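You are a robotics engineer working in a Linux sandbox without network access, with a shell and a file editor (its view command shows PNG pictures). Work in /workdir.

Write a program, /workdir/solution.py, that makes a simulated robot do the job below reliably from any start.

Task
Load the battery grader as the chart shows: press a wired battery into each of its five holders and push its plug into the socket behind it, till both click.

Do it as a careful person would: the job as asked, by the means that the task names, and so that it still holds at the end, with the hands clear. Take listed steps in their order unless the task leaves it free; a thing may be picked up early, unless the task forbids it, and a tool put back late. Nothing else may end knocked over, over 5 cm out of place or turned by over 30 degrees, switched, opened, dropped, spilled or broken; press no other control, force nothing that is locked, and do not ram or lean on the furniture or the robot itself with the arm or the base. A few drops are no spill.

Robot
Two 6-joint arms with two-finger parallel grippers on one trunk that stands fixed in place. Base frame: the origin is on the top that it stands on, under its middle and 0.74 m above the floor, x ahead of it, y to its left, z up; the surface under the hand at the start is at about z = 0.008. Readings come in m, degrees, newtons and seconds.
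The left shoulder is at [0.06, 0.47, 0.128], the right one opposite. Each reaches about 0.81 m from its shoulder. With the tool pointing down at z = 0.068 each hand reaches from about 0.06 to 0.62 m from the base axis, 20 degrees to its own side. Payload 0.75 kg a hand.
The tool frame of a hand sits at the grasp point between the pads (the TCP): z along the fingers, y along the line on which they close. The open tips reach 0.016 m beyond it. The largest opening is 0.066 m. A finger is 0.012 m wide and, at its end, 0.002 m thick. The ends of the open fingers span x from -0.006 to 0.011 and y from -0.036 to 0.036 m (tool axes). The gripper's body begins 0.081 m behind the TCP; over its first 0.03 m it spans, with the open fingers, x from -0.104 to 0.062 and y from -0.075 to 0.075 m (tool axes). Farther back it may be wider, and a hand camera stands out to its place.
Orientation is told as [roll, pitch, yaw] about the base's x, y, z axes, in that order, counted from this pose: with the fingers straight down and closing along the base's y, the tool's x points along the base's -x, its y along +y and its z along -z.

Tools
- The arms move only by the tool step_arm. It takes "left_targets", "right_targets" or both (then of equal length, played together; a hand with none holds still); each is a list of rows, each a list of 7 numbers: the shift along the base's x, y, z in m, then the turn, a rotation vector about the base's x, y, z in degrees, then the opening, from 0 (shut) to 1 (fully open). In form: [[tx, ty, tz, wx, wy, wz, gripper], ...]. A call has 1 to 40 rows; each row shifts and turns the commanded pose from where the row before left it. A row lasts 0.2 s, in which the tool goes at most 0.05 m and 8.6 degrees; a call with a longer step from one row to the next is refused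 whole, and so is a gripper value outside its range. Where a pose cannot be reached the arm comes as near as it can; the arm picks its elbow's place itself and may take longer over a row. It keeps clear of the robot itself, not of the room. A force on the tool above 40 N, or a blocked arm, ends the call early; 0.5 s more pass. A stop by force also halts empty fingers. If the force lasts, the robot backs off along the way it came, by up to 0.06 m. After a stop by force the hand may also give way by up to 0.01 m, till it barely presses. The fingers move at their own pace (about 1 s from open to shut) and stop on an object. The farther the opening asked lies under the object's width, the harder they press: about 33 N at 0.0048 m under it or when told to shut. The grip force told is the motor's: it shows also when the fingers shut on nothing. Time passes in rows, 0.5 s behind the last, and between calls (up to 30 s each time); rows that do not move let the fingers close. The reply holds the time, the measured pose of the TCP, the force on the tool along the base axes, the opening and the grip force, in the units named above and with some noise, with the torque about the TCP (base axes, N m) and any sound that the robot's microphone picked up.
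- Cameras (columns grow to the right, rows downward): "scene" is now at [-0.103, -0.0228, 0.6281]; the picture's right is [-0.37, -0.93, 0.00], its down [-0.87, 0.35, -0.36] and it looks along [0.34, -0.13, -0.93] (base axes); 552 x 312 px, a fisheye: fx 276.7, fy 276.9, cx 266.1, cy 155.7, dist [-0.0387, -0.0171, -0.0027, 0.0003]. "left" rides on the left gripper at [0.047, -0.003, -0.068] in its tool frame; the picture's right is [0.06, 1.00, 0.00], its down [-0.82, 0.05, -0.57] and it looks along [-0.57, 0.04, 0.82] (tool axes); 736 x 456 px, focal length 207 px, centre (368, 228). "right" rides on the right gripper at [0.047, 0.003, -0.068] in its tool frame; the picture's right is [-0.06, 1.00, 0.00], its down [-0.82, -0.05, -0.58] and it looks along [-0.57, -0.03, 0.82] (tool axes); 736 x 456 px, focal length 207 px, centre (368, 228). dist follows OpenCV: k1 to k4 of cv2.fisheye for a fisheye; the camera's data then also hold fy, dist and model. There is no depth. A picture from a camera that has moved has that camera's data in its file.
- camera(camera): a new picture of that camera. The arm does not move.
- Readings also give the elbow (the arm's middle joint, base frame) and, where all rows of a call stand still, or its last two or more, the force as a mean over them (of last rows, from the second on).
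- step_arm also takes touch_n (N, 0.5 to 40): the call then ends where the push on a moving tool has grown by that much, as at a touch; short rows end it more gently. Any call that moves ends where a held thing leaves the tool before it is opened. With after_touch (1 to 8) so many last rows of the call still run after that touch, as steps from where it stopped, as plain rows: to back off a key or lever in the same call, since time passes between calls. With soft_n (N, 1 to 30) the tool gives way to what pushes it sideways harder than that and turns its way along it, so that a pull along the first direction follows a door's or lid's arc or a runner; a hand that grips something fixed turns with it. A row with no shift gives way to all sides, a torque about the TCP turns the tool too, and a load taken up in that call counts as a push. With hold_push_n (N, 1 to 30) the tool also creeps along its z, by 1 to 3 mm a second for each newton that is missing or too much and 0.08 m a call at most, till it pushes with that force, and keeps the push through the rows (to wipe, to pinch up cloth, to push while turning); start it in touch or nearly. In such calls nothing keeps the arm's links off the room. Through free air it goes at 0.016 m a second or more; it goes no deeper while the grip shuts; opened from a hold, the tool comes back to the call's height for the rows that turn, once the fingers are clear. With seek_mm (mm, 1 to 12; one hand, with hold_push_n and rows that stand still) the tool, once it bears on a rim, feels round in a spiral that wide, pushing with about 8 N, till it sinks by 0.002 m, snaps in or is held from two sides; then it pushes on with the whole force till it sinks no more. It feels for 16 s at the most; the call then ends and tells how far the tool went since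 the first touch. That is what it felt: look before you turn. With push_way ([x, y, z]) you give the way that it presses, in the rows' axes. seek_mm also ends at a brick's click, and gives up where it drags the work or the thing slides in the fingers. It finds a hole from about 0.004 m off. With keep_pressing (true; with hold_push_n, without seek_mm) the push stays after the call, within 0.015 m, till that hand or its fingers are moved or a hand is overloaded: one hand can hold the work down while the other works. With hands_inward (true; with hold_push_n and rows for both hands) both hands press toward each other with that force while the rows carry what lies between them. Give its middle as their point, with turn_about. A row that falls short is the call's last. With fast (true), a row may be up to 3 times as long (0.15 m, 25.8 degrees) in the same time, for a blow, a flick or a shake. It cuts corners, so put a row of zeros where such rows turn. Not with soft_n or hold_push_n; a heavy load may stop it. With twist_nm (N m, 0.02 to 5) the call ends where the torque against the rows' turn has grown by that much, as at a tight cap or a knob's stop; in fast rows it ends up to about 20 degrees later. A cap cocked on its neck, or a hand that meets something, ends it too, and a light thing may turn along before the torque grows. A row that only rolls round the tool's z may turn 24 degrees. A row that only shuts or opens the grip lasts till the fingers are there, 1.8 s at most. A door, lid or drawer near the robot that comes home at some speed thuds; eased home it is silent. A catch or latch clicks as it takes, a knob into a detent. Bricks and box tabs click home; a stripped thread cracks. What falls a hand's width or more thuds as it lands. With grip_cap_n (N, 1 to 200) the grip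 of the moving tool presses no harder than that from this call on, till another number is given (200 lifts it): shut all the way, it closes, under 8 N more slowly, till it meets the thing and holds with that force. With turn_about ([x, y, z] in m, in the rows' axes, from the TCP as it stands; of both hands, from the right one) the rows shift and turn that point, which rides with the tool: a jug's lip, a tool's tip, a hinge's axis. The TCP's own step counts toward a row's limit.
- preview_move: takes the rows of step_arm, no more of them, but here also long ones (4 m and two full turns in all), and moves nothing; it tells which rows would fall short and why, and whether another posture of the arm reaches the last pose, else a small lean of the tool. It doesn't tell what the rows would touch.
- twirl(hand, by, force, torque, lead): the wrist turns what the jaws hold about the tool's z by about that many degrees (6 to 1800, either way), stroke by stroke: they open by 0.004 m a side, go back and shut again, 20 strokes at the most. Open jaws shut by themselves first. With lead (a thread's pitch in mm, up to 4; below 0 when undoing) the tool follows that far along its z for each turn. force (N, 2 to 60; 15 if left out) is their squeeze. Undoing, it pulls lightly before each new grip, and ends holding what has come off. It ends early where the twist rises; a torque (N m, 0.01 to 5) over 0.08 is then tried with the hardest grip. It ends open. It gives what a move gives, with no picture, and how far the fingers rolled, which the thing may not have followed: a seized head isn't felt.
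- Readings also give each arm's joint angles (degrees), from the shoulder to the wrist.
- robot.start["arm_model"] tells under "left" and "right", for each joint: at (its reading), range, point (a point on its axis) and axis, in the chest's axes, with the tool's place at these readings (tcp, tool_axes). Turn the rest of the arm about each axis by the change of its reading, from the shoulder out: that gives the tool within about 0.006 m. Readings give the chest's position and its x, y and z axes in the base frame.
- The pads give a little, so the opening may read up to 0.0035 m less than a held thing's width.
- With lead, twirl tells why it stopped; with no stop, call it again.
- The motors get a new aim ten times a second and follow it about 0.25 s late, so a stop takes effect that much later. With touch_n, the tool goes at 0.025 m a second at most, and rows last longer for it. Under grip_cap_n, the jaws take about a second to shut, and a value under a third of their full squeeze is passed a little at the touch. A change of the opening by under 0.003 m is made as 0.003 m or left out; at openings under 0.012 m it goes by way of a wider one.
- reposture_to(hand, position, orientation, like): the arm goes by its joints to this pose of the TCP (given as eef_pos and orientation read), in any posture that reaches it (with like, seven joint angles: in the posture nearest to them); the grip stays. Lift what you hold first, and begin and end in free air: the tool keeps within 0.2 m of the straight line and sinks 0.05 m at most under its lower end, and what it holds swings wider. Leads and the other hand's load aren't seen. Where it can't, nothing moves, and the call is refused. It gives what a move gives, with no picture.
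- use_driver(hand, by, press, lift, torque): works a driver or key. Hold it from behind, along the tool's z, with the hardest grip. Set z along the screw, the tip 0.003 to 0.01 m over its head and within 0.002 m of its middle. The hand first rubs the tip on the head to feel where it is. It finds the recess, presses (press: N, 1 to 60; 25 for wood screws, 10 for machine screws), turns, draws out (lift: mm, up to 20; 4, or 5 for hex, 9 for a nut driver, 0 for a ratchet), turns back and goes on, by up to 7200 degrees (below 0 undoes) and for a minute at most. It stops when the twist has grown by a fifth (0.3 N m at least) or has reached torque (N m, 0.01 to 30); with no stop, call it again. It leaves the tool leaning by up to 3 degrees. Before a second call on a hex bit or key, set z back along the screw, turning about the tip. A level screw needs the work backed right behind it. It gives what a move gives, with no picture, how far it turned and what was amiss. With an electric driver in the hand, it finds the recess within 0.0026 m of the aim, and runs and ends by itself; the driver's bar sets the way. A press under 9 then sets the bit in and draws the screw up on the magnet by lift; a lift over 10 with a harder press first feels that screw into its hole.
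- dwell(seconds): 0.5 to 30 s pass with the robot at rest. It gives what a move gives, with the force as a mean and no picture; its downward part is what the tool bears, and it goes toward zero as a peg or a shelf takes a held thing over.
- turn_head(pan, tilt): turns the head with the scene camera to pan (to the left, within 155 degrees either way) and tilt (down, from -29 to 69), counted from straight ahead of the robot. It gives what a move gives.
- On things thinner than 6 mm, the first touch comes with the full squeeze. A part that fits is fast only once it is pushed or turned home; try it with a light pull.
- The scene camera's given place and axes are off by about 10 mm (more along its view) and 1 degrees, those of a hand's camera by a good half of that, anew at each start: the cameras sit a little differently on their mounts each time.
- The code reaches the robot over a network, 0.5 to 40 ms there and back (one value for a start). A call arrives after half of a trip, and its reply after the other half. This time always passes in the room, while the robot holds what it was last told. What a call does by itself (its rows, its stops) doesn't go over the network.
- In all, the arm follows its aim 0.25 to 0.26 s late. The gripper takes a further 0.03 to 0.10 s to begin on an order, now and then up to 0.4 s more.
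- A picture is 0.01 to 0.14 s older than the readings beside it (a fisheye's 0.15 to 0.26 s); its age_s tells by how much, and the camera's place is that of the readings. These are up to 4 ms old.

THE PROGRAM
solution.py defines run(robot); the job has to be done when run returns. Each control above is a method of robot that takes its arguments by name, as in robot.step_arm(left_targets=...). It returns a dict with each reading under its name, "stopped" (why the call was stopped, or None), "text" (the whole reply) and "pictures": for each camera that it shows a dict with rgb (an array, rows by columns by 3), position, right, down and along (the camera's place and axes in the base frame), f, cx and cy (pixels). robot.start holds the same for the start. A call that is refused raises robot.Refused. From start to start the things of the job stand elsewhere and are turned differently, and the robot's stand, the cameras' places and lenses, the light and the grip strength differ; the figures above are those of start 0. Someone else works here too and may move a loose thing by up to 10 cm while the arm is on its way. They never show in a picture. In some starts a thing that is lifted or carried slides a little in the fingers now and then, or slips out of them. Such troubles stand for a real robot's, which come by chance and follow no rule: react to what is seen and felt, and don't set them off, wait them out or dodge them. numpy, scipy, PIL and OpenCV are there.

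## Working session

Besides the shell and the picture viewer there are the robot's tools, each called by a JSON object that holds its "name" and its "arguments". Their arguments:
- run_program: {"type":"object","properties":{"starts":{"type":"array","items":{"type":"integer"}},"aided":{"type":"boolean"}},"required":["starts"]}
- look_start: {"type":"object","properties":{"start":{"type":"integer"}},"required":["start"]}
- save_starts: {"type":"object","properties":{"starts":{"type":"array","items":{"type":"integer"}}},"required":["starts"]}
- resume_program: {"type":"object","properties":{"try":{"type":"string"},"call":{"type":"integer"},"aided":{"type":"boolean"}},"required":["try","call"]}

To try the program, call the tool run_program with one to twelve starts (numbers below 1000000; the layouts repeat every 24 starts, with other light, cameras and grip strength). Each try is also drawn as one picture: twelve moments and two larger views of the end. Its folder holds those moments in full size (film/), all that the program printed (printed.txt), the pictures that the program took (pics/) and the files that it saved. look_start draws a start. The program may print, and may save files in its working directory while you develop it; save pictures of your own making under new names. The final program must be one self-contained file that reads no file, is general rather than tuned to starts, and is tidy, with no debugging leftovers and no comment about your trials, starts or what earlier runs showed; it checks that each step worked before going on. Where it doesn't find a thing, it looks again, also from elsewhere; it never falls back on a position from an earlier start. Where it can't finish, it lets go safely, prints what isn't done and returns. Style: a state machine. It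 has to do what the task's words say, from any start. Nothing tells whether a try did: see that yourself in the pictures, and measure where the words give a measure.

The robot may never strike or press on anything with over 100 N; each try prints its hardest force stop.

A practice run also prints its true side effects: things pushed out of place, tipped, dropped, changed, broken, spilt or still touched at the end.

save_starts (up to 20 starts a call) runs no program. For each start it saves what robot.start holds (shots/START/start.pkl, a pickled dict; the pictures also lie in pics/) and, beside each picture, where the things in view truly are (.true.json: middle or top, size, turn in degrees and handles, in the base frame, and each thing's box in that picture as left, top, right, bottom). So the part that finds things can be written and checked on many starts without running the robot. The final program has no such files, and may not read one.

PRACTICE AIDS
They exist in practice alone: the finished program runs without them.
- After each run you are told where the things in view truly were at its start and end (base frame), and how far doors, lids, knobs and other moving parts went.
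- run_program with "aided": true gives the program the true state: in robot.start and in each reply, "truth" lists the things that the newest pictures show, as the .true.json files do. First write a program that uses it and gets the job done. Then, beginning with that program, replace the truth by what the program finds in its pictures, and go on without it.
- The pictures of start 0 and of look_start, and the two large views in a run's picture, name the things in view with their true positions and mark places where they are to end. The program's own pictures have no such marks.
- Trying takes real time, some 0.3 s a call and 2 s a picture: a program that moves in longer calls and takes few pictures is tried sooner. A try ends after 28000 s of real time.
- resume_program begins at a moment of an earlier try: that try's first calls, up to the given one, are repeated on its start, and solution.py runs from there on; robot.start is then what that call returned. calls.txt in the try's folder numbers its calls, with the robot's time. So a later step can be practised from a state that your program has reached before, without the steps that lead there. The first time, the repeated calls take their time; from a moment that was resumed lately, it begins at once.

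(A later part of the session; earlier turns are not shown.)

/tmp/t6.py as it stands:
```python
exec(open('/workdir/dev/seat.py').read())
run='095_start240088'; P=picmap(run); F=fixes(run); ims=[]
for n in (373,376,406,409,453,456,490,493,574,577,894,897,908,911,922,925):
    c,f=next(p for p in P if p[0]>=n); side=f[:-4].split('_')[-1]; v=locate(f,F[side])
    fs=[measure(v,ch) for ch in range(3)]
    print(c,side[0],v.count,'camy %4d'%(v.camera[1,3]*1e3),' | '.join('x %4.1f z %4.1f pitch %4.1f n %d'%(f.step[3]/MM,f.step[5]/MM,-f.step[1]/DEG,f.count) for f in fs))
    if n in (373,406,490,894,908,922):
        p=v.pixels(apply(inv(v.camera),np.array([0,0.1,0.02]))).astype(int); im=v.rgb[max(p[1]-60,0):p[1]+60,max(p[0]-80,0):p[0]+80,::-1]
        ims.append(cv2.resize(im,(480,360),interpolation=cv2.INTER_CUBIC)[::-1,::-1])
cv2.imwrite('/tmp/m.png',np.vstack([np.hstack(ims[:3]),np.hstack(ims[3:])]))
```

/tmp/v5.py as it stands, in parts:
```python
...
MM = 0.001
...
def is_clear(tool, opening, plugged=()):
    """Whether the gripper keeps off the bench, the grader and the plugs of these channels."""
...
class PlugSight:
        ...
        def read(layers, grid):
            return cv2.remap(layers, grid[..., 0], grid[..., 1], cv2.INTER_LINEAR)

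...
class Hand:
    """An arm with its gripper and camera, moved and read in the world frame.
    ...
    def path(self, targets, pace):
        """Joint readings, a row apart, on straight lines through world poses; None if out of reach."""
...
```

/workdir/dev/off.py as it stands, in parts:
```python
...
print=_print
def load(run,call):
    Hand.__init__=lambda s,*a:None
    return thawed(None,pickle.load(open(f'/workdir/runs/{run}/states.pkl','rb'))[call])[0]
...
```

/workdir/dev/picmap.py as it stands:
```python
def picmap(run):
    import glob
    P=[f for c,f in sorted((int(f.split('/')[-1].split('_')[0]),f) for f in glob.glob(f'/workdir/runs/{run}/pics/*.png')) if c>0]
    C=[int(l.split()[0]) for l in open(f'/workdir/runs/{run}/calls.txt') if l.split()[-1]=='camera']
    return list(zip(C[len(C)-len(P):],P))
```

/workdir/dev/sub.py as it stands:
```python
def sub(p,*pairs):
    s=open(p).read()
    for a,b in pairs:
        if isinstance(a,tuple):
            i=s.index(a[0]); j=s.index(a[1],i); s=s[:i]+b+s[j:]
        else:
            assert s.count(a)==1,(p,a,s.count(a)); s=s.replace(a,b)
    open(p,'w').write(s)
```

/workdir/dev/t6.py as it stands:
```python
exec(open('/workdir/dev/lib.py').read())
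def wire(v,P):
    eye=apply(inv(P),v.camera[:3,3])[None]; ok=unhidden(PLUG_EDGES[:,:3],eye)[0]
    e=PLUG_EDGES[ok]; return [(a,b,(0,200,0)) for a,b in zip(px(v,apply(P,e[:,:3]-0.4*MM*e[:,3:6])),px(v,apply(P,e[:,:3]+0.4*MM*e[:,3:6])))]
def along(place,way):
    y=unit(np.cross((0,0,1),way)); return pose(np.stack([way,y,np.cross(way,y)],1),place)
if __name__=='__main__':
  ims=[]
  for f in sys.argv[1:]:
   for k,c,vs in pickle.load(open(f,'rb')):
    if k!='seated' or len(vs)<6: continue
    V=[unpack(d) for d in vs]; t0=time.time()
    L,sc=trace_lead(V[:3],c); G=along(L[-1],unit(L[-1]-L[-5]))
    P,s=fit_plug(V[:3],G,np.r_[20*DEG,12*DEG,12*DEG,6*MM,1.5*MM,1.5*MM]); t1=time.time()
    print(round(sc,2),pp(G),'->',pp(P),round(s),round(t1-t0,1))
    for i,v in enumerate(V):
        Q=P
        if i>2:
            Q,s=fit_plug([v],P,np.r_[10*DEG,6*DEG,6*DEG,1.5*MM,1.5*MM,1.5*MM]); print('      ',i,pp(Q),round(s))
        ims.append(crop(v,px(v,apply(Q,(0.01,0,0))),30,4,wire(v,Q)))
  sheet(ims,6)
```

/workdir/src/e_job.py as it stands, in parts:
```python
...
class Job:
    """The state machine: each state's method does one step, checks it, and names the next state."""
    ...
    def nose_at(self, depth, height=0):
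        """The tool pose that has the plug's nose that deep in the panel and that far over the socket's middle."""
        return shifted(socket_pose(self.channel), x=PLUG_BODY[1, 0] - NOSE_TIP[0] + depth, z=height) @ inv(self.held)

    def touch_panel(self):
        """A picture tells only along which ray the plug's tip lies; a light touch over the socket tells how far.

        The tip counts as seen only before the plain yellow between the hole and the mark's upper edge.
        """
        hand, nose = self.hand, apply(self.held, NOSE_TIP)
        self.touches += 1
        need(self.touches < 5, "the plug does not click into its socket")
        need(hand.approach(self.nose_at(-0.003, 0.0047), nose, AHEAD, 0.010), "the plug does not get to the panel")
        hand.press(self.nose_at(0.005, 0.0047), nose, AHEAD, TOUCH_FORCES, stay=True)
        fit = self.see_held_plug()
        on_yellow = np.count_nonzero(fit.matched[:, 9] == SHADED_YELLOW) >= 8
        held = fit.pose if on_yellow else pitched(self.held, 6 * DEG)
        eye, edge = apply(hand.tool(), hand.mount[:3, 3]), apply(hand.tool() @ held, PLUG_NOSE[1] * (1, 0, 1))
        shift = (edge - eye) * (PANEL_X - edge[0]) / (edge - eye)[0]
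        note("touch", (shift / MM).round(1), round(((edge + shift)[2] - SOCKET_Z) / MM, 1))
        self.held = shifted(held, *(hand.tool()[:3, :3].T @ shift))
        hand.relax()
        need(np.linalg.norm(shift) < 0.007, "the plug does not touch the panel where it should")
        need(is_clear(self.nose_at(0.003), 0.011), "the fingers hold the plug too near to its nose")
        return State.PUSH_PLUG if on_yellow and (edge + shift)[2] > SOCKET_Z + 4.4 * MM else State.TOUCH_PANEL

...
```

{"name": "run_program", "arguments": {"starts": [480036,480060,480084,480037,480061,480085,480025,480049]}}

```text
start 480036: the program ran to its end; ended at 1161 s after 1096 calls; force stops 2, the hardest at 40 N; side effects: none; picture: runs/108_start480036/film.png
truly, at the start (base frame, m): red battery lead middle [0.242, 0.384, 0.003]; wired battery middle [0.15, 0.343, 0.009], turned -70.0 degrees; white lead plug middle [0.319, 0.404, 0.004], turned -70.0 degrees; red battery lead middle [0.366, 0.316, 0.003]; wired battery middle [0.266, 0.325, 0.009], turned -90.0 degrees; white lead plug middle [0.446, 0.325, 0.004], turned -90.0 degrees; red battery lead middle [0.417, 0.21, 0.003]; wired battery middle [0.318, 0.196, 0.009], turned -86.0 degrees; white lead plug middle [0.497, 0.207, 0.004], turned -86.0 degrees; red battery lead middle [0.286, -0.234, 0.004]; wired battery middle [0.274, -0.221, 0.01], turned 45.0 degrees; white lead plug middle [0.356, -0.257, 0.004], turned -63.0 degrees; red battery lead middle [0.294, -0.392, 0.003]; wired battery middle [0.205, -0.438, 0.009], turned -68.0 degrees; white lead plug middle [0.371, -0.371, 0.004], turned -68.0 degrees; loading chart middle [0.66, -0.033, 0.133], turned -90.0 degrees
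truly, at the end (base frame, m): red battery lead middle [0.402, 0.117, 0.022]; wired battery middle [0.33, 0.102, 0.021], turned -90.0 degrees; white lead plug middle [0.45, 0.102, 0.034], turned -89.0 degrees; red battery lead middle [0.406, 0.022, 0.021]; wired battery middle [0.331, 0.036, 0.021], turned -90.0 degrees; white lead plug middle [0.45, 0.036, 0.034], turned -90.0 degrees; red battery lead middle [0.401, -0.013, 0.021]; wired battery middle [0.33, -0.03, 0.021], turned -90.0 degrees; white lead plug middle [0.45, -0.03, 0.034], turned -90.0 degrees; red battery lead middle [0.394, -0.164, 0.037]; wired battery middle [0.331, -0.162, 0.021], turned 90.0 degrees; white lead plug middle [0.45, -0.162, 0.034], turned -91.0 degrees; red battery lead middle [0.406, -0.082, 0.021]; wired battery middle [0.331, -0.096, 0.021], turned -90.0 degrees; white lead plug middle [0.45, -0.096, 0.034], turned -90.0 degrees
SETBACK 144 2 PRESS_CELL: the battery did not click into its holder
SETBACK 885 3 TOUCH_PANEL: the plug does not click into its socket
seated [0, 1, 2, 3, 4] plugged {0, 1, 2, 3, 4} MB 305

start 480060: the program ran to its end; ended at 988 s after 908 calls; force stops 0; side effects: none; picture: runs/108_start480060/film.png
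truly, at the start (base frame, m): red battery lead middle [0.242, 0.384, 0.003]; wired battery middle [0.15, 0.343, 0.009], turned -70.0 degrees; white lead plug middle [0.319, 0.404, 0.004], turned -70.0 degrees; red battery lead middle [0.366, 0.316, 0.003]; wired battery middle [0.266, 0.325, 0.009], turned -90.0 degrees; white lead plug middle [0.446, 0.325, 0.004], turned -90.0 degrees; red battery lead middle [0.417, 0.21, 0.003]; wired battery middle [0.318, 0.196, 0.009], turned -86.0 degrees; white lead plug middle [0.497, 0.207, 0.004], turned -86.0 degrees; red battery lead middle [0.286, -0.234, 0.004]; wired battery middle [0.274, -0.221, 0.01], turned 45.0 degrees; white lead plug middle [0.356, -0.257, 0.004], turned -63.0 degrees; red battery lead middle [0.294, -0.392, 0.003]; wired battery middle [0.205, -0.438, 0.009], turned -68.0 degrees; white lead plug middle [0.371, -0.371, 0.004], turned -68.0 degrees; loading chart middle [0.66, -0.033, 0.133], turned -90.0 degrees
truly, at the end (base frame, m): red battery lead middle [0.401, 0.118, 0.022]; wired battery middle [0.33, 0.102, 0.021], turned -90.0 degrees; white lead plug middle [0.45, 0.102, 0.034], turned -90.0 degrees; red battery lead middle [0.404, 0.021, 0.021]; wired battery middle [0.329, 0.036, 0.021], turned -90.0 degrees; white lead plug middle [0.45, 0.036, 0.034], turned -90.0 degrees; red battery lead middle [0.401, -0.013, 0.022]; wired battery middle [0.329, -0.03, 0.021], turned -90.0 degrees; white lead plug middle [0.45, -0.03, 0.034], turned -91.0 degrees; red battery lead middle [0.392, -0.172, 0.025]; wired battery middle [0.331, -0.162, 0.021], turned -90.0 degrees; white lead plug middle [0.45, -0.162, 0.033], turned 90.0 degrees; red battery lead middle [0.399, -0.079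, 0.028]; wired battery middle [0.329, -0.096, 0.021], turned -90.0 degrees; white lead plug middle [0.45, -0.096, 0.034], turned -90.0 degrees
seated [0, 1, 2, 3, 4] plugged {0, 1, 2, 3, 4} MB 316

start 480084: the program ran to its end; ended at 912 s after 868 calls; force stops 0; side effects: none; picture: runs/108_start480084/film.png
truly, at the start (base frame, m): red battery lead middle [0.242, 0.383, 0.003]; wired battery middle [0.15, 0.343, 0.009], turned -70.0 degrees; white lead plug middle [0.319, 0.404, 0.004], turned -70.0 degrees; red battery lead middle [0.366, 0.315, 0.003]; wired battery middle [0.267, 0.325, 0.009], turned -90.0 degrees; white lead plug middle [0.446, 0.324, 0.004], turned -90.0 degrees; red battery lead middle [0.417, 0.21, 0.003]; wired battery middle [0.318, 0.196, 0.009], turned -86.0 degrees; white lead plug middle [0.497, 0.207, 0.004], turned -86.0 degrees; red battery lead middle [0.286, -0.234, 0.004]; wired battery middle [0.274, -0.222, 0.01], turned 45.0 degrees; white lead plug middle [0.356, -0.257, 0.004], turned -63.0 degrees; red battery lead middle [0.294, -0.392, 0.003]; wired battery middle [0.205, -0.438, 0.009], turned -68.0 degrees; white lead plug middle [0.371, -0.371, 0.004], turned -68.0 degrees; loading chart middle [0.66, -0.034, 0.133], turned -90.0 degrees
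truly, at the end (base frame, m): red battery lead middle [0.402, 0.118, 0.022]; wired battery middle [0.331, 0.102, 0.021], turned -90.0 degrees; white lead plug middle [0.45, 0.102, 0.034], turned -90.0 degrees; red battery lead middle [0.404, 0.021, 0.021]; wired battery middle [0.329, 0.036, 0.021], turned -90.0 degrees; white lead plug middle [0.45, 0.036, 0.034], turned -90.0 degrees; red battery lead middle [0.4, -0.013, 0.022]; wired battery middle [0.329, -0.03, 0.021], turned -90.0 degrees; white lead plug middle [0.45, -0.03, 0.034], turned -90.0 degrees; red battery lead middle [0.398, -0.174, 0.028]; wired battery middle [0.331, -0.162, 0.021], turned 90.0 degrees; white lead plug middle [0.45, -0.162, 0.034], turned -90.0 degrees; red battery lead middle [0.405, -0.082, 0.022]; wired battery middle [0.33, -0.096, 0.021], turned -90.0 degrees; white lead plug middle [0.45, -0.096, 0.034], turned -90.0 degrees
seated [0, 1, 2, 3, 4] plugged {0, 1, 2, 3, 4} MB 266

start 480037: the program ran to its end; ended at 1094 s after 1001 calls; force stops 0; side effects: none; picture: runs/108_start480037/film.png
truly, at the start (base frame, m): red battery lead middle [0.325, 0.328, 0.003]; wired battery middle [0.227, 0.312, 0.009], turned -85.0 degrees; white lead plug middle [0.405, 0.328, 0.004], turned -85.0 degrees; red battery lead middle [0.262, 0.194, 0.004]; wired battery middle [0.258, 0.17, 0.009], turned 101.0 degrees; white lead plug middle [0.301, 0.232, 0.005], turned -83.0 degrees; red battery lead middle [0.246, 0.161, 0.021]; wired battery middle [0.185, 0.209, 0.009], turned -148.0 degrees; white lead plug middle [0.308, 0.154, 0.005], turned -113.0 degrees; red battery lead middle [0.25, -0.311, 0.003]; wired battery middle [0.153, -0.287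, 0.009], turned -99.0 degrees; white lead plug middle [0.331, -0.314, 0.004], turned -99.0 degrees; red battery lead middle [0.302, -0.426, 0.003]; wired battery middle [0.213, -0.472, 0.009], turned -67.0 degrees; white lead plug middle [0.379, -0.403, 0.004], turned -67.0 degrees; loading chart middle [0.604, -0.106, 0.133], turned -90.0 degrees
truly, at the end (base frame, m): red battery lead middle [0.354, -0.066, 0.02]; wired battery middle [0.28, -0.08, 0.022], turned -90.0 degrees; white lead plug middle [0.399, -0.08, 0.034], turned -90.0 degrees; red battery lead middle [0.346, -0.034, 0.03]; wired battery middle [0.281, -0.014, 0.021], turned 90.0 degrees; white lead plug middle [0.4, -0.014, 0.034], turned -90.0 degrees; red battery lead middle [0.347, 0.049, 0.045]; wired battery middle [0.28, 0.052, 0.021], turned -90.0 degrees; white lead plug middle [0.4, 0.052, 0.034], turned -90.0 degrees; red battery lead middle [0.351, -0.164, 0.023]; wired battery middle [0.28, -0.146, 0.021], turned -90.0 degrees; white lead plug middle [0.4, -0.146, 0.034], turned -90.0 degrees; red battery lead middle [0.354, -0.198, 0.021]; wired battery middle [0.279, -0.212, 0.021], turned -90.0 degrees; white lead plug middle [0.4, -0.212, 0.034], turned -90.0 degrees
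SETBACK 550 0 TOUCH_PANEL: the fingers hold the plug too near to its nose
seated [0, 1, 2, 3, 4] plugged {0, 1, 2, 3, 4} MB 285

start 480061: the program ran to its end; ended at 963 s after 892 calls; force stops 1, the hardest at 40 N; side effects: none; picture: runs/108_start480061/film.png
truly, at the start (base frame, m): red battery lead middle [0.325, 0.328, 0.003]; wired battery middle [0.227, 0.312, 0.009], turned -85.0 degrees; white lead plug middle [0.405, 0.328, 0.004], turned -85.0 degrees; red battery lead middle [0.262, 0.194, 0.004]; wired battery middle [0.258, 0.17, 0.009], turned 101.0 degrees; white lead plug middle [0.301, 0.232, 0.005], turned -83.0 degrees; red battery lead middle [0.246, 0.161, 0.021]; wired battery middle [0.185, 0.209, 0.009], turned -148.0 degrees; white lead plug middle [0.308, 0.154, 0.005], turned -113.0 degrees; red battery lead middle [0.25, -0.311, 0.003]; wired battery middle [0.153, -0.287, 0.009], turned -99.0 degrees; white lead plug middle [0.331, -0.314, 0.004], turned -99.0 degrees; red battery lead middle [0.302, -0.426, 0.003]; wired battery middle [0.213, -0.472, 0.009], turned -67.0 degrees; white lead plug middle [0.379, -0.403, 0.004], turned -67.0 degrees; loading chart middle [0.604, -0.106, 0.133], turned -90.0 degrees
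truly, at the end (base frame, m): red battery lead middle [0.354, -0.064, 0.02]; wired battery middle [0.28, -0.08, 0.021], turned -90.0 degrees; white lead plug middle [0.4, -0.08, 0.034], turned -90.0 degrees; red battery lead middle [0.345, -0.035, 0.028]; wired battery middle [0.28, -0.014, 0.021], turned -90.0 degrees; white lead plug middle [0.4, -0.014, 0.034], turned -90.0 degrees; red battery lead middle [0.347, 0.048, 0.044]; wired battery middle [0.28, 0.052, 0.021], turned -90.0 degrees; white lead plug middle [0.4, 0.052, 0.034], turned -90.0 degrees; red battery lead middle [0.351, -0.164, 0.021]; wired battery middle [0.279, -0.146, 0.021], turned -90.0 degrees; white lead plug middle [0.4, -0.146, 0.034], turned -90.0 degrees; red battery lead middle [0.355, -0.198, 0.021]; wired battery middle [0.279, -0.212, 0.021], turned -90.0 degrees; white lead plug middle [0.4, -0.212, 0.034], turned -90.0 degrees
seated [0, 1, 2, 3, 4] plugged {0, 1, 2, 3, 4} MB 295

start 480085: the program ran to its end; ended at 928 s after 856 calls; force stops 0; side effects: none; picture: runs/108_start480085/film.png
truly, at the start (base frame, m): red battery lead middle [0.325, 0.328, 0.003]; wired battery middle [0.227, 0.312, 0.009], turned -85.0 degrees; white lead plug middle [0.405, 0.328, 0.004], turned -85.0 degrees; red battery lead middle [0.262, 0.194, 0.004]; wired battery middle [0.258, 0.17, 0.009], turned 101.0 degrees; white lead plug middle [0.301, 0.232, 0.005], turned -83.0 degrees; red battery lead middle [0.246, 0.161, 0.021]; wired battery middle [0.185, 0.209, 0.009], turned -148.0 degrees; white lead plug middle [0.308, 0.154, 0.005], turned -113.0 degrees; red battery lead middle [0.25, -0.311, 0.003]; wired battery middle [0.153, -0.287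, 0.009], turned -99.0 degrees; white lead plug middle [0.331, -0.314, 0.004], turned -99.0 degrees; red battery lead middle [0.302, -0.426, 0.003]; wired battery middle [0.213, -0.472, 0.009], turned -67.0 degrees; white lead plug middle [0.379, -0.403, 0.004], turned -67.0 degrees; loading chart middle [0.604, -0.106, 0.133], turned -90.0 degrees
truly, at the end (base frame, m): red battery lead middle [0.355, -0.065, 0.02]; wired battery middle [0.279, -0.08, 0.021], turned -90.0 degrees; white lead plug middle [0.4, -0.08, 0.034], turned -90.0 degrees; red battery lead middle [0.348, -0.034, 0.026]; wired battery middle [0.281, -0.014, 0.021], turned -90.0 degrees; white lead plug middle [0.4, -0.014, 0.034], turned -90.0 degrees; red battery lead middle [0.346, 0.045, 0.042]; wired battery middle [0.28, 0.052, 0.021], turned -90.0 degrees; white lead plug middle [0.4, 0.052, 0.034], turned -90.0 degrees; red battery lead middle [0.351, -0.164, 0.023]; wired battery middle [0.281, -0.146, 0.021], turned -90.0 degrees; white lead plug middle [0.4, -0.146, 0.034], turned -90.0 degrees; red battery lead middle [0.355, -0.198, 0.021]; wired battery middle [0.28, -0.212, 0.021], turned -90.0 degrees; white lead plug middle [0.4, -0.212, 0.034], turned -90.0 degrees
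SETBACK 260 1 FETCH: there is no room for the fingers at the lead
SETBACK 299 1 FETCH: there is no room for the fingers at the lead
seated [0, 1, 2, 3, 4] plugged {0, 1, 2, 3, 4} MB 326

start 480025: the program ran to its end; ended at 832 s after 776 calls; force stops 0; side effects: none; picture: runs/108_start480025/film.png
truly, at the start (base frame, m): red battery lead middle [0.389, 0.429, 0.003]; wired battery middle [0.289, 0.429, 0.009], turned -94.0 degrees; white lead plug middle [0.468, 0.416, 0.004], turned -94.0 degrees; red battery lead middle [0.316, 0.286, 0.003]; wired battery middle [0.22, 0.314, 0.009], turned -101.0 degrees; white lead plug middle [0.396, 0.279, 0.004], turned -101.0 degrees; red battery lead middle [0.411, 0.225, 0.003]; wired battery middle [0.312, 0.21, 0.009], turned -86.0 degrees; white lead plug middle [0.491, 0.223, 0.004], turned -86.0 degrees; red battery lead middle [0.284, -0.231, 0.008]; wired battery middle [0.274, -0.221, 0.009], turned 53.0 degrees; white lead plug middle [0.359, -0.251, 0.004], turned -95.0 degrees; red battery lead middle [0.306, -0.394, 0.003]; wired battery middle [0.22, -0.444, 0.009], turned -65.0 degrees; white lead plug middle [0.382, -0.368, 0.004], turned -65.0 degrees; loading chart middle [0.656, -0.015, 0.133], turned -89.0 degrees
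truly, at the end (base frame, m): red battery lead middle [0.401, 0.118, 0.021]; wired battery middle [0.33, 0.102, 0.021], turned -90.0 degrees; white lead plug middle [0.45, 0.102, 0.034], turned -90.0 degrees; red battery lead middle [0.406, 0.022, 0.022]; wired battery middle [0.331, 0.036, 0.021], turned -90.0 degrees; white lead plug middle [0.45, 0.036, 0.034], turned -90.0 degrees; red battery lead middle [0.401, -0.013, 0.023]; wired battery middle [0.33, -0.03, 0.021], turned -90.0 degrees; white lead plug middle [0.45, -0.03, 0.034], turned -90.0 degrees; red battery lead middle [0.402, -0.149, 0.021]; wired battery middle [0.33, -0.162, 0.021], turned -90.0 degrees; white lead plug middle [0.45, -0.162, 0.034], turned -90.0 degrees; red battery lead middle [0.405, -0.082, 0.021]; wired battery middle [0.329, -0.096, 0.021], turned -90.0 degrees; white lead plug middle [0.45, -0.096, 0.034], turned -90.0 degrees
seated [0, 1, 2, 3, 4] plugged {0, 1, 2, 3, 4} MB 281

start 480049: the program ran to its end; ended at 856 s after 811 calls; force stops 0; side effects: none; picture: runs/108_start480049/film.png
truly, at the start (base frame, m): red battery lead middle [0.389, 0.429, 0.003]; wired battery middle [0.289, 0.429, 0.009], turned -94.0 degrees; white lead plug middle [0.468, 0.416, 0.004], turned -94.0 degrees; red battery lead middle [0.316, 0.286, 0.003]; wired battery middle [0.22, 0.314, 0.009], turned -101.0 degrees; white lead plug middle [0.396, 0.279, 0.004], turned -101.0 degrees; red battery lead middle [0.411, 0.225, 0.003]; wired battery middle [0.312, 0.21, 0.009], turned -86.0 degrees; white lead plug middle [0.491, 0.223, 0.004], turned -86.0 degrees; red battery lead middle [0.284, -0.231, 0.008]; wired battery middle [0.274, -0.221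, 0.009], turned 53.0 degrees; white lead plug middle [0.359, -0.251, 0.004], turned -95.0 degrees; red battery lead middle [0.306, -0.394, 0.003]; wired battery middle [0.22, -0.444, 0.009], turned -65.0 degrees; white lead plug middle [0.382, -0.368, 0.004], turned -65.0 degrees; loading chart middle [0.656, -0.015, 0.133], turned -89.0 degrees
truly, at the end (base frame, m): red battery lead middle [0.402, 0.118, 0.021]; wired battery middle [0.33, 0.102, 0.021], turned -90.0 degrees; white lead plug middle [0.45, 0.102, 0.034], turned -90.0 degrees; red battery lead middle [0.404, 0.021, 0.021]; wired battery middle [0.329, 0.036, 0.021], turned -90.0 degrees; white lead plug middle [0.45, 0.036, 0.034], turned -90.0 degrees; red battery lead middle [0.401, -0.013, 0.022]; wired battery middle [0.329, -0.03, 0.021], turned -90.0 degrees; white lead plug middle [0.45, -0.03, 0.034], turned -90.0 degrees; red battery lead middle [0.4, -0.18, 0.026]; wired battery middle [0.329, -0.162, 0.021], turned 90.0 degrees; white lead plug middle [0.45, -0.162, 0.034], turned -90.0 degrees; red battery lead middle [0.406, -0.082, 0.021]; wired battery middle [0.33, -0.096, 0.021], turned -90.0 degrees; white lead plug middle [0.45, -0.096, 0.034], turned -90.0 degrees
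seated [0, 1, 2, 3, 4] plugged {0, 1, 2, 3, 4} MB 264
```

```bash
cd /workdir; python3 dev/final.py; cp solution.py bak/final_v6.py; for f in runs/108_*/log.txt; do echo $f $(for k in FETCH RELAY TURN_HOOK ROLL_CELL RESEAT_CELL RESEAT_PLUG TOUCH_PANEL PUSH_PLUG; do echo $k $(grep -c "^$k " $f); done) $(grep -c "laying True True" $f); done; sed -n '/^PRESS_CELL 1[0-3]/,/^PLAN/p' runs/108_start480036/log.txt | cut -c1-420; sed -n '/^PICK_PLUG 7[0-9][0-9] right 3/,/^PLAN/p' runs/108_start480036/log.txt | cut -c1-420
```

```text
once: ['calibrate', 'carry_cell', 'carry_plug', 'check_cell', 'check_plug', 'choose', 'fetch', 'find_plug', 'finish', 'inspect', 'pick_cell', 'pick_plug', 'press_cell', 'push_plug', 'reseat_cell', 'reseat_plug', 'roll_cell', 'touch_panel', 'turn_hook']
undefined: set()
attributes never read: set()
2116 lines; over 120: 0 over 130: 0 max 120
runs/108_start480025/log.txt FETCH 1 RELAY 0 TURN_HOOK 0 ROLL_CELL 0 RESEAT_CELL 0 RESEAT_PLUG 0 TOUCH_PANEL 6 PUSH_PLUG 5 0
runs/108_start480036/log.txt FETCH 1 RELAY 0 TURN_HOOK 0 ROLL_CELL 1 RESEAT_CELL 0 RESEAT_PLUG 0 TOUCH_PANEL 10 PUSH_PLUG 9 2
runs/108_start480037/log.txt FETCH 2 RELAY 1 TURN_HOOK 0 ROLL_CELL 2 RESEAT_CELL 0 RESEAT_PLUG 0 TOUCH_PANEL 6 PUSH_PLUG 5 4
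runs/108_start480049/log.txt FETCH 1 RELAY 0 TURN_HOOK 0 ROLL_CELL 0 RESEAT_CELL 0 RESEAT_PLUG 0 TOUCH_PANEL 5 PUSH_PLUG 5 2
runs/108_start480060/log.txt FETCH 1 RELAY 0 TURN_HOOK 0 ROLL_CELL 3 RESEAT_CELL 0 RESEAT_PLUG 0 TOUCH_PANEL 5 PUSH_PLUG 5 2
runs/108_start480061/log.txt FETCH 2 RELAY 0 TURN_HOOK 0 ROLL_CELL 0 RESEAT_CELL 0 RESEAT_PLUG 1 TOUCH_PANEL 5 PUSH_PLUG 5 4
runs/108_start480084/log.txt FETCH 1 RELAY 0 TURN_HOOK 0 ROLL_CELL 1 RESEAT_CELL 0 RESEAT_PLUG 0 TOUCH_PANEL 6 PUSH_PLUG 5 2
runs/108_start480085/log.txt FETCH 3 RELAY 1 TURN_HOOK 0 ROLL_CELL 0 RESEAT_CELL 0 RESEAT_PLUG 0 TOUCH_PANEL 5 PUSH_PLUG 5 2
PRESS_CELL 116 left 2
    held cell [-2.1 -0.   0.6] [ 0.2 -2.3 -0. ] [40, 47, 41]
    held cell [-0. -0.  0.] [-0.   0.1 -0. ] [44, 40, 38]
    0:(-0.8 -0.1 12.8|-1) 0:(-0.8 -0.1 12.8|-0) 3:(-2.0 1.2 11.3|-0) 7:(-3.2 0.2 8.3|3) 11:(-3.4 0.0 6.8|8) 15:(-3.5 -0.1 6.4|13) 20:(-3.4 -0.0 3.8|14) 16:(-3.0 0.3 2.5|13) 21:(-3.0 0.2 2.4|18) 16:(-3.1 -0.4 2.8|16) 21:(-3.2 -0.5 2.7|23) 25:(-3.1 -0.1 2.4|26) 31:(-4.6 0.0 -2.2|23)
    held cell [ 1.7 -0.   5.3] [0.7 5.7 0. ] [32, 27, 41]
PRESS_CELL: the battery did not click into its holder
    left tip [ 2.4 -0.6 50.5] rot [ -0.3 -12.9  -0.1] F [-2.2  2.8 -1.8] w 0.0172 g 30.5 n 144
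PLAN 149 left 2
```

```bash
cd /workdir; grep -n "^[A-Z_]* [0-9]* right 3" runs/108_start480036/log.txt | tail -24 | head -4; awk '/^PICK_PLUG [0-9]* right 3/{f=1} f{print} /^PLAN/&&f{n++; if(n==2) exit}' runs/108_start480036/log.txt | cut -c1-400; grep -n -B6 -A10 "stopped.*force\|40 N" runs/108_start480061/log.txt | cut -c1-400
```

```text
195:FIND_PLUG 668 right 3
198:PICK_PLUG 678 right 3
202:CARRY_PLUG 692 right 3
204:TOUCH_PANEL 696 right 3
PICK_PLUG 678 right 3
    pregrasp [149.8 -62.6  77.9] [ -2.4 -24.2  -1.7] 46
    pregrasp [150.7 -62.8  77.2] [ -2.1 -27.6  -3.8] 39
    width 0.0109 [ 0. 30.  0.] [11.1 -0.4 -4.1]
CARRY_PLUG 692 right 3
    held plug [ 0.5 -0.2  0.6] [ 0.1  0.  -0.2] [17  0  0 10  9] at [-30.3  -2.    5.1] [ 0.2 -0.2 -1. ]
TOUCH_PANEL 696 right 3
    held plug [-0.3  0.1  0.2] [-0.   0.9 -0.2] [17  0  0 10  8] at [-5.   0.5  5.9] [0.1 1.3 0. ]
    touch [-2.1  0.2  1.1] 8.9
    0:(-7.9 0.6 0.0|2) 0:(-6.6 -0.6 -0.2|2) 0:(-6.0 -0.5 -0.4|3) 0:(-5.2 -0.7 -0.4|2) 1:(-3.0 -0.2 0.9|3) 2:(-3.2 0.3 0.6|9) 3:(-3.1 0.3 0.6|8)
PUSH_PLUG 712 right 3
   [734] ['stopped in row 2 (right hand): the arm was blocked (hand on something outside); the commanded pose is now the measured one']
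   [735] ['stopped in row 3 (right hand): the force on the tool passed its limit at 40 N (the readings are from after the stop); the commanded pose is now the measured one']
    0:(-7.7 1.1 -0.4|3) 0:(-7.6 1.1 -0.4|3) 1:(-7.4 0.9 -0.4|3) 3:(-6.4 0.7 -0.5|4) 6:(-6.0 0.6 -0.4|9) 10:(-5.1 0.4 -0.3|15) 13:(-3.5 0.1 -0.5|15) 16:(-1.8 0.1 -0.4|21) 19:(-1.8 -0.1 -0.5|27) 22:(-1.7 -0.2 -0.6|30) 22:(-1.7 -0.1 -0.6|31) 22:(-1.6 -0.2 -0.5|33) 28:(-2.3 0.5 -0.2|-3) 22:(-2.3 0.5 -0.3|-0)
    held plug [ 0.3 -0.1  0.3] [ 0.2 -2.1 -0.1] [14  0  0 10 12] at [-15.6   3.8   4.4] [-0.3 -2.5  0.3]
TOUCH_PANEL 738 right 3
    held plug [ 0.1  0.  -0.1] [-0.1  2.9  0.1] [15  0  0 10 18] at [-6.7  1.5  4.6] [0.4 3.3 0.2]
    touch [-0.4  0.   0.2] 5.8
    0:(-7.3 0.7 0.2|2) 0:(-5.4 -0.3 -0.2|1) 0:(-5.1 0.6 -0.4|3) 0:(-5.0 0.7 -0.4|3) 1:(-5.1 0.8 -0.3|3) 2:(-4.9 1.2 -0.4|6) 3:(-4.9 1.4 -0.5|6)
PUSH_PLUG 755 right 3
   [777] ['stopped in row 2 (right hand): the arm was blocked (hand on something outside); the commanded pose is now the measured one']
   [780] ['stopped in row 2 (right hand): the arm was blocked (hand on something outside); the commanded pose is now the measured one']
    0:(-7.6 0.4 0.1|4) 0:(-7.5 0.5 0.1|3) 1:(-7.4 0.5 -0.0|4) 3:(-6.5 0.4 0.1|5) 6:(-5.8 0.3 -0.0|9) 10:(-5.3 0.2 -0.0|13) 13:(-3.5 -0.1 -0.0|15) 16:(-2.2 -0.0 0.1|22) 19:(-2.2 -0.2 0.1|25) 22:(-2.2 -0.3 0.0|34) 22:(-2.2 -0.2 -0.1|32) 22:(-2.1 -0.3 0.1|32) 28:(-2.2 0.6 0.2|-2) 22:(-2.0 -0.3 -0.0|33) 22:(-2.1 -0.5 -0.2|28) 34:(-2.2 0.6 0.3|-1)
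    held plug [ 0.3 -0.1 -0. ] [-0.  -2.7  0.2] [22  0  0 10  0] at [-20.5   0.1  -0.2] [-0.3 -2.6 -0.2]
TOUCH_PANEL 783 right 3
    held plug [ 0.1  0.  -0.1] [ 0.  3. -0.] [14  0  0 10 18] at [-6.9  0.8  4.6] [ 0.5  3.4 -0.1]
    touch [-0.2  0.   0.1] 5.7
    0:(-7.3 0.5 0.3|2) 0:(-5.3 0.5 0.2|3) 0:(-5.1 0.6 -0.3|2) 0:(-5.1 0.6 -0.3|3) 1:(-5.0 0.6 -0.3|5) 2:(-5.1 0.7 -0.3|6) 3:(-5.0 0.6 -0.3|7)
PUSH_PLUG 799 right 3
   [838] ['stopped in row 2 (right hand): the arm was blocked (hand on something outside); the commanded pose is now the measured one']
   [841] ['stopped in row 1 (right hand): the arm was blocked (hand on something outside); the commanded pose is now the measured one']
    0:(-7.4 0.8 -0.3|4) 0:(-7.4 0.8 -0.3|3) 1:(-7.1 0.9 -0.3|5) 3:(-6.5 0.7 -0.5|6) 6:(-5.6 0.7 -0.3|10) 10:(-5.3 0.6 -0.3|15) 13:(-2.0 0.2 -0.3|17) 16:(-2.0 0.0 -0.3|24) 19:(-2.0 0.1 -0.3|26) 22:(-2.0 -0.0 -0.3|33) 22:(-2.0 0.0 -0.4|31) 22:(-1.9 -0.1 -0.3|34) 28:(-2.2 0.9 -0.2|-3) 22:(-2.0 -0.0 -0.4|32) 22:(-2.0 -0.1 -0.7|35) 34:(-2.2 0.8 -0.1|-1)
    held plug [ 0.4 -0.1 -0. ] [ 0.  -1.8  0. ] [21  0  0 10  0] at [-19.7  -0.8  -0.2] [-0.1 -1.7 -0. ]
TOUCH_PANEL 844 right 3
    held plug [ 0.2  0.  -0.2] [-0.   2.3  0.1] [14  0  0 10 18] at [-6.6  1.2  5.1] [0.3 2.6 0.2]
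    touch [-0.4  0.   0.2] 6.6
    0:(-6.9 0.8 -0.0|2) 0:(-5.7 0.1 -0.2|1) 0:(-5.2 -0.4 -0.4|2) 0:(-4.7 0.3 -0.8|3) 1:(-4.4 0.6 0.3|4) 2:(-4.5 0.9 0.2|6) 3:(-4.4 0.9 0.2|7)
PUSH_PLUG 860 right 3
   [882] ['stopped in row 2 (right hand): the force on the tool passed its limit at 40 N (the readings are from after the stop); the commanded pose is now the measured one']
    0:(-7.5 0.6 -0.2|3) 0:(-7.5 0.8 -0.1|3) 1:(-7.4 0.7 -0.1|3) 3:(-6.7 0.6 -0.2|5) 6:(-5.9 0.6 -0.3|7) 10:(-5.5 0.5 -0.4|14) 13:(-3.4 0.3 -0.2|16) 16:(-2.1 0.1 -0.2|22) 19:(-2.0 0.0 -0.3|27) 22:(-2.0 -0.1 -0.3|32) 22:(-2.0 -0.0 -0.4|32) 22:(-2.0 -0.2 -0.1|33) 28:(-2.4 0.9 -0.3|-2)
    held plug [ 0.4 -0.  -0.1] [ 0.1 -1.4 -0.2] [22  0  0 10  0] at [-19.2  -0.2  -0.4] [ 0.2 -1.3 -0.5]
TOUCH_PANEL 885 right 3
TOUCH_PANEL: the plug does not click into its socket
    right tip [101.1 -66.1  27.3] rot [ -0.3 -32.4  -0. ] F [ 1.7  3.5 -0.9] w 0.0109 g 30.4 n 885
PLAN 891 right 3
CHECK_CELL 891 right 3
    seat 3 [1.  0.2] [(47, np.float64(-0.091), [0.6, 0.2]), (46, np.float64(0.112), [1.0, -0.1])]
FIND_PLUG 897 right 3
    lead 3 0.52 0 [ 0.122 -0.007  0.043]
    plug 3 [121.7 -72.2  63.6] [-1.1 -3.3 -2.9] 119
PICK_PLUG 907 right 3
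    pregrasp [121.2 -72.1  63.2] [-1.3 -3.5 -4.2] 37
    pregrasp [121.7 -72.   64. ] [-3.2 -0.6 -3.7] 48
    width 0.0109 [ 0. 30.  0.] [7.3 2.9 0. ]
CARRY_PLUG 919 right 3
    held plug [-0.2 -0.1 -0.7] [ 0.  -2.7  0.2] [14  0  0  9 16] at [-29.8  -0.5  12. ] [-0.1 -3.8  0.1]
TOUCH_PANEL 923 right 3
    held plug [ 0.  -0.1 -0. ] [0.  0.3 0.1] [17  0  0 10 18] at [-5.9  0.6  5.2] [-0.   0.7  0.2]
    touch [-1.2  0.1  0.7] 8.0
    0:(-6.9 -0.2 0.0|2) 0:(-5.1 -0.5 -0.3|3) 0:(-3.9 0.9 0.0|2) 0:(-3.9 1.1 -0.0|3) 1:(-3.9 1.0 -0.1|3) 2:(-3.9 0.9 -0.2|6) 3:(-3.9 0.9 -0.2|6)
PUSH_PLUG 940 right 3
   [956] ['heard: snap']
    0:(-7.9 0.8 -0.2|3) 0:(-7.9 0.8 -0.2|2) 1:(-6.9 0.8 -0.1|4) 3:(-6.5 0.6 -0.1|5) 6:(-6.0 0.6 -0.4|10) 10:(-5.6 0.2 -0.4|16) 13:(-5.3 -0.2 -0.3|16) 16:(0.0 -0.8 -0.4|18) 22:(0.3 -1.0 -0.3|28)
PLAN 960 right 3
129-PUSH_PLUG 454 left 1
130-   [472] ['stopped in row 2 (left hand): the arm was blocked (hand on something outside); the commanded pose is now the measured one']
131-   [473] ['stopped in row 3 (left hand): the arm was blocked (hand on something outside); the commanded pose is now the measured one']
132-   [474] ['stopped in row 3 (left hand): the arm was blocked (hand on something outside); the commanded pose is now the measured one']
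133-   [475] ['stopped in row 4 (left hand): the arm was blocked (hand on something outside); the commanded pose is now the measured one']
134-   [476] ['stopped in row 4 (left hand): the arm was blocked (hand on something outside); the commanded pose is now the measured one']
135:   [477] ['stopped in row 3 (left hand): the force on the tool passed its limit at 40 N (the readings are from after the stop); the commanded pose is now the measured one']
136-    0:(-7.9 0.7 -0.1|2) 0:(-7.2 -0.1 -0.1|4) 1:(-6.9 -0.2 -0.1|3) 3:(-6.7 -0.3 0.0|3) 6:(-5.6 -0.4 -0.1|7) 10:(-5.1 -0.3 -0.1|13) 13:(-5.1 -0.4 -0.3|18) 16:(-5.0 -0.3 -0.3|20) 19:(-2.8 0.1 -0.2|19) 22:(-2.9 0.0 -0.2|-1) 22:(-2.9 0.0 -0.2|-0) 22:(-3.0 0.1 -0.2|-0) 28:(-3.1 -0.2 -0.1|-1) 22:(-3.0 -0.1 -0.2|-1) 22:(-3.1 -0.1 -0.1|-1)
137-CHECK_PLUG 482 left 1
138-    gap 4.5 91 [np.float64(4.0), np.float64(4.5)]
139-RESEAT_PLUG 489 left 1
140-   [510] ['heard: snap']
141-    0:(-5.0 0.0 0.0|1) 0:(-5.0 0.0 0.0|0) 1:(-5.0 -0.0 -0.0|2) 3:(-5.0 0.0 -0.0|4) 6:(-5.1 -0.0 -0.0|8) 10:(-5.1 -0.0 -0.1|11) 13:(-5.1 -0.0 -0.0|13) 16:(-5.2 -0.0 -0.1|16) 19:(-5.2 -0.0 -0.1|16) 22:(-2.7 0.0 0.3|18) 22:(-1.5 -0.2 0.1|22)
142-PLAN 514 right 1
143-CHECK_CELL 514 right 1
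144-    seat 0 [1.5 0.2] [(46, np.float64(-0.086), [1.4, -0.0]), (50, np.float64(0.102), [1.5, 0.4])]
145-FIND_PLUG 522 left 0
```

```bash
cd /workdir; cat > /tmp/t2.py <<'E'
exec(open('/workdir/dev/off.py').read())
import collections
H=collections.defaultdict(lambda:[0,0]); Hand.__init__=lambda s,*a:None
for d in sorted(glob.glob('/workdir/runs/07[3-9]_*')+glob.glob('/workdir/runs/08*')+glob.glob('/workdir/runs/10[4-8]*')):
    if not os.path.exists(d+'/states.pkl'): continue
    S=pickle.load(open(d+'/states.pkl','rb')); log=open(d+'/log.txt').read()
    for n,b in S.items():
        name,dd,hs,side=pickle.loads(b)
        if name!='PUSH_PLUG': continue
        job=Job.__new__(Job); job.__dict__.update(dd)
        depth=max([x for x in np.arange(0,12,0.5) if is_clear(job.nose_at(x*MM),0.011)],default=-1)
        seg=re.split(r'\n[A-Z_]+ \d',log.split('PUSH_PLUG %d '%n)[1])[0]
        H[depth]['snap' in seg]+=1
for k in sorted(H): print(k,H[k])
E
python3 /tmp/t2.py
```

```text
3.0 [2, 0]
4.0 [4, 2]
4.5 [1, 0]
5.0 [0, 4]
5.5 [2, 3]
6.0 [1, 6]
6.5 [0, 19]
7.0 [0, 24]
7.5 [0, 23]
8.0 [0, 17]
8.5 [0, 13]
9.0 [0, 14]
9.5 [0, 7]
10.0 [0, 2]
10.5 [0, 2]
11.0 [0, 2]
11.5 [0, 2]
```

```bash
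cd /workdir; python3 - <<'E'
exec(open("dev/sub.py").read())
sub("src/e_job.py",('is_clear(self.nose_at(0.003), 0.011)','is_clear(self.nose_at(0.005), 0.011)'))
E
python3 dev/final.py; cp solution.py bak/final_v6.py; grep -n "note(\|keep(\|TRAIL\b" solution.py; grep -n -B4 -A3 "^TRAILING" solution.py
```

```text
once: ['calibrate', 'carry_cell', 'carry_plug', 'check_cell', 'check_plug', 'choose', 'fetch', 'find_plug', 'finish', 'inspect', 'pick_cell', 'pick_plug', 'press_cell', 'push_plug', 'reseat_cell', 'reseat_plug', 'roll_cell', 'touch_panel', 'turn_hook']
undefined: set()
attributes never read: set()
2116 lines; over 120: 0 over 130: 0 max 120
1254-RESEATING_FORCES = np.outer((0, 3, 7, 11, 15, 19, 23, 27), DOWN)
1255-# The battery's way down: how far behind and over its seat it is, and its pitch in degrees.
1256-LAYING = ((0.055, 0.18, 15), (0.055, 0.15, 15), (0.028, 0.125, 15),
1257-          (0.003, 0.085, 10), (-0.003, 0.045, 0), (0, 0.025, 0))
1258:TRAILING = ((0.105, 0.2, 15), (0.105, 0.13, 15), (0.07, 0.09, 15), (0.025, 0.06, 10)) + LAYING[-2:]
1259-# The plug's way to its socket: its x, how far aside it is, its height, and its yaw and pitch in degrees.
1260-PLUGGING = ((0.142, 0, 0.08, 0, 15), (0.125, 0.008, 0.078, -20, 15),
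1261-            (0.082, 0.008, 0.07, -20, 5), (0.078, 0, 0.04, 0, 0))
```

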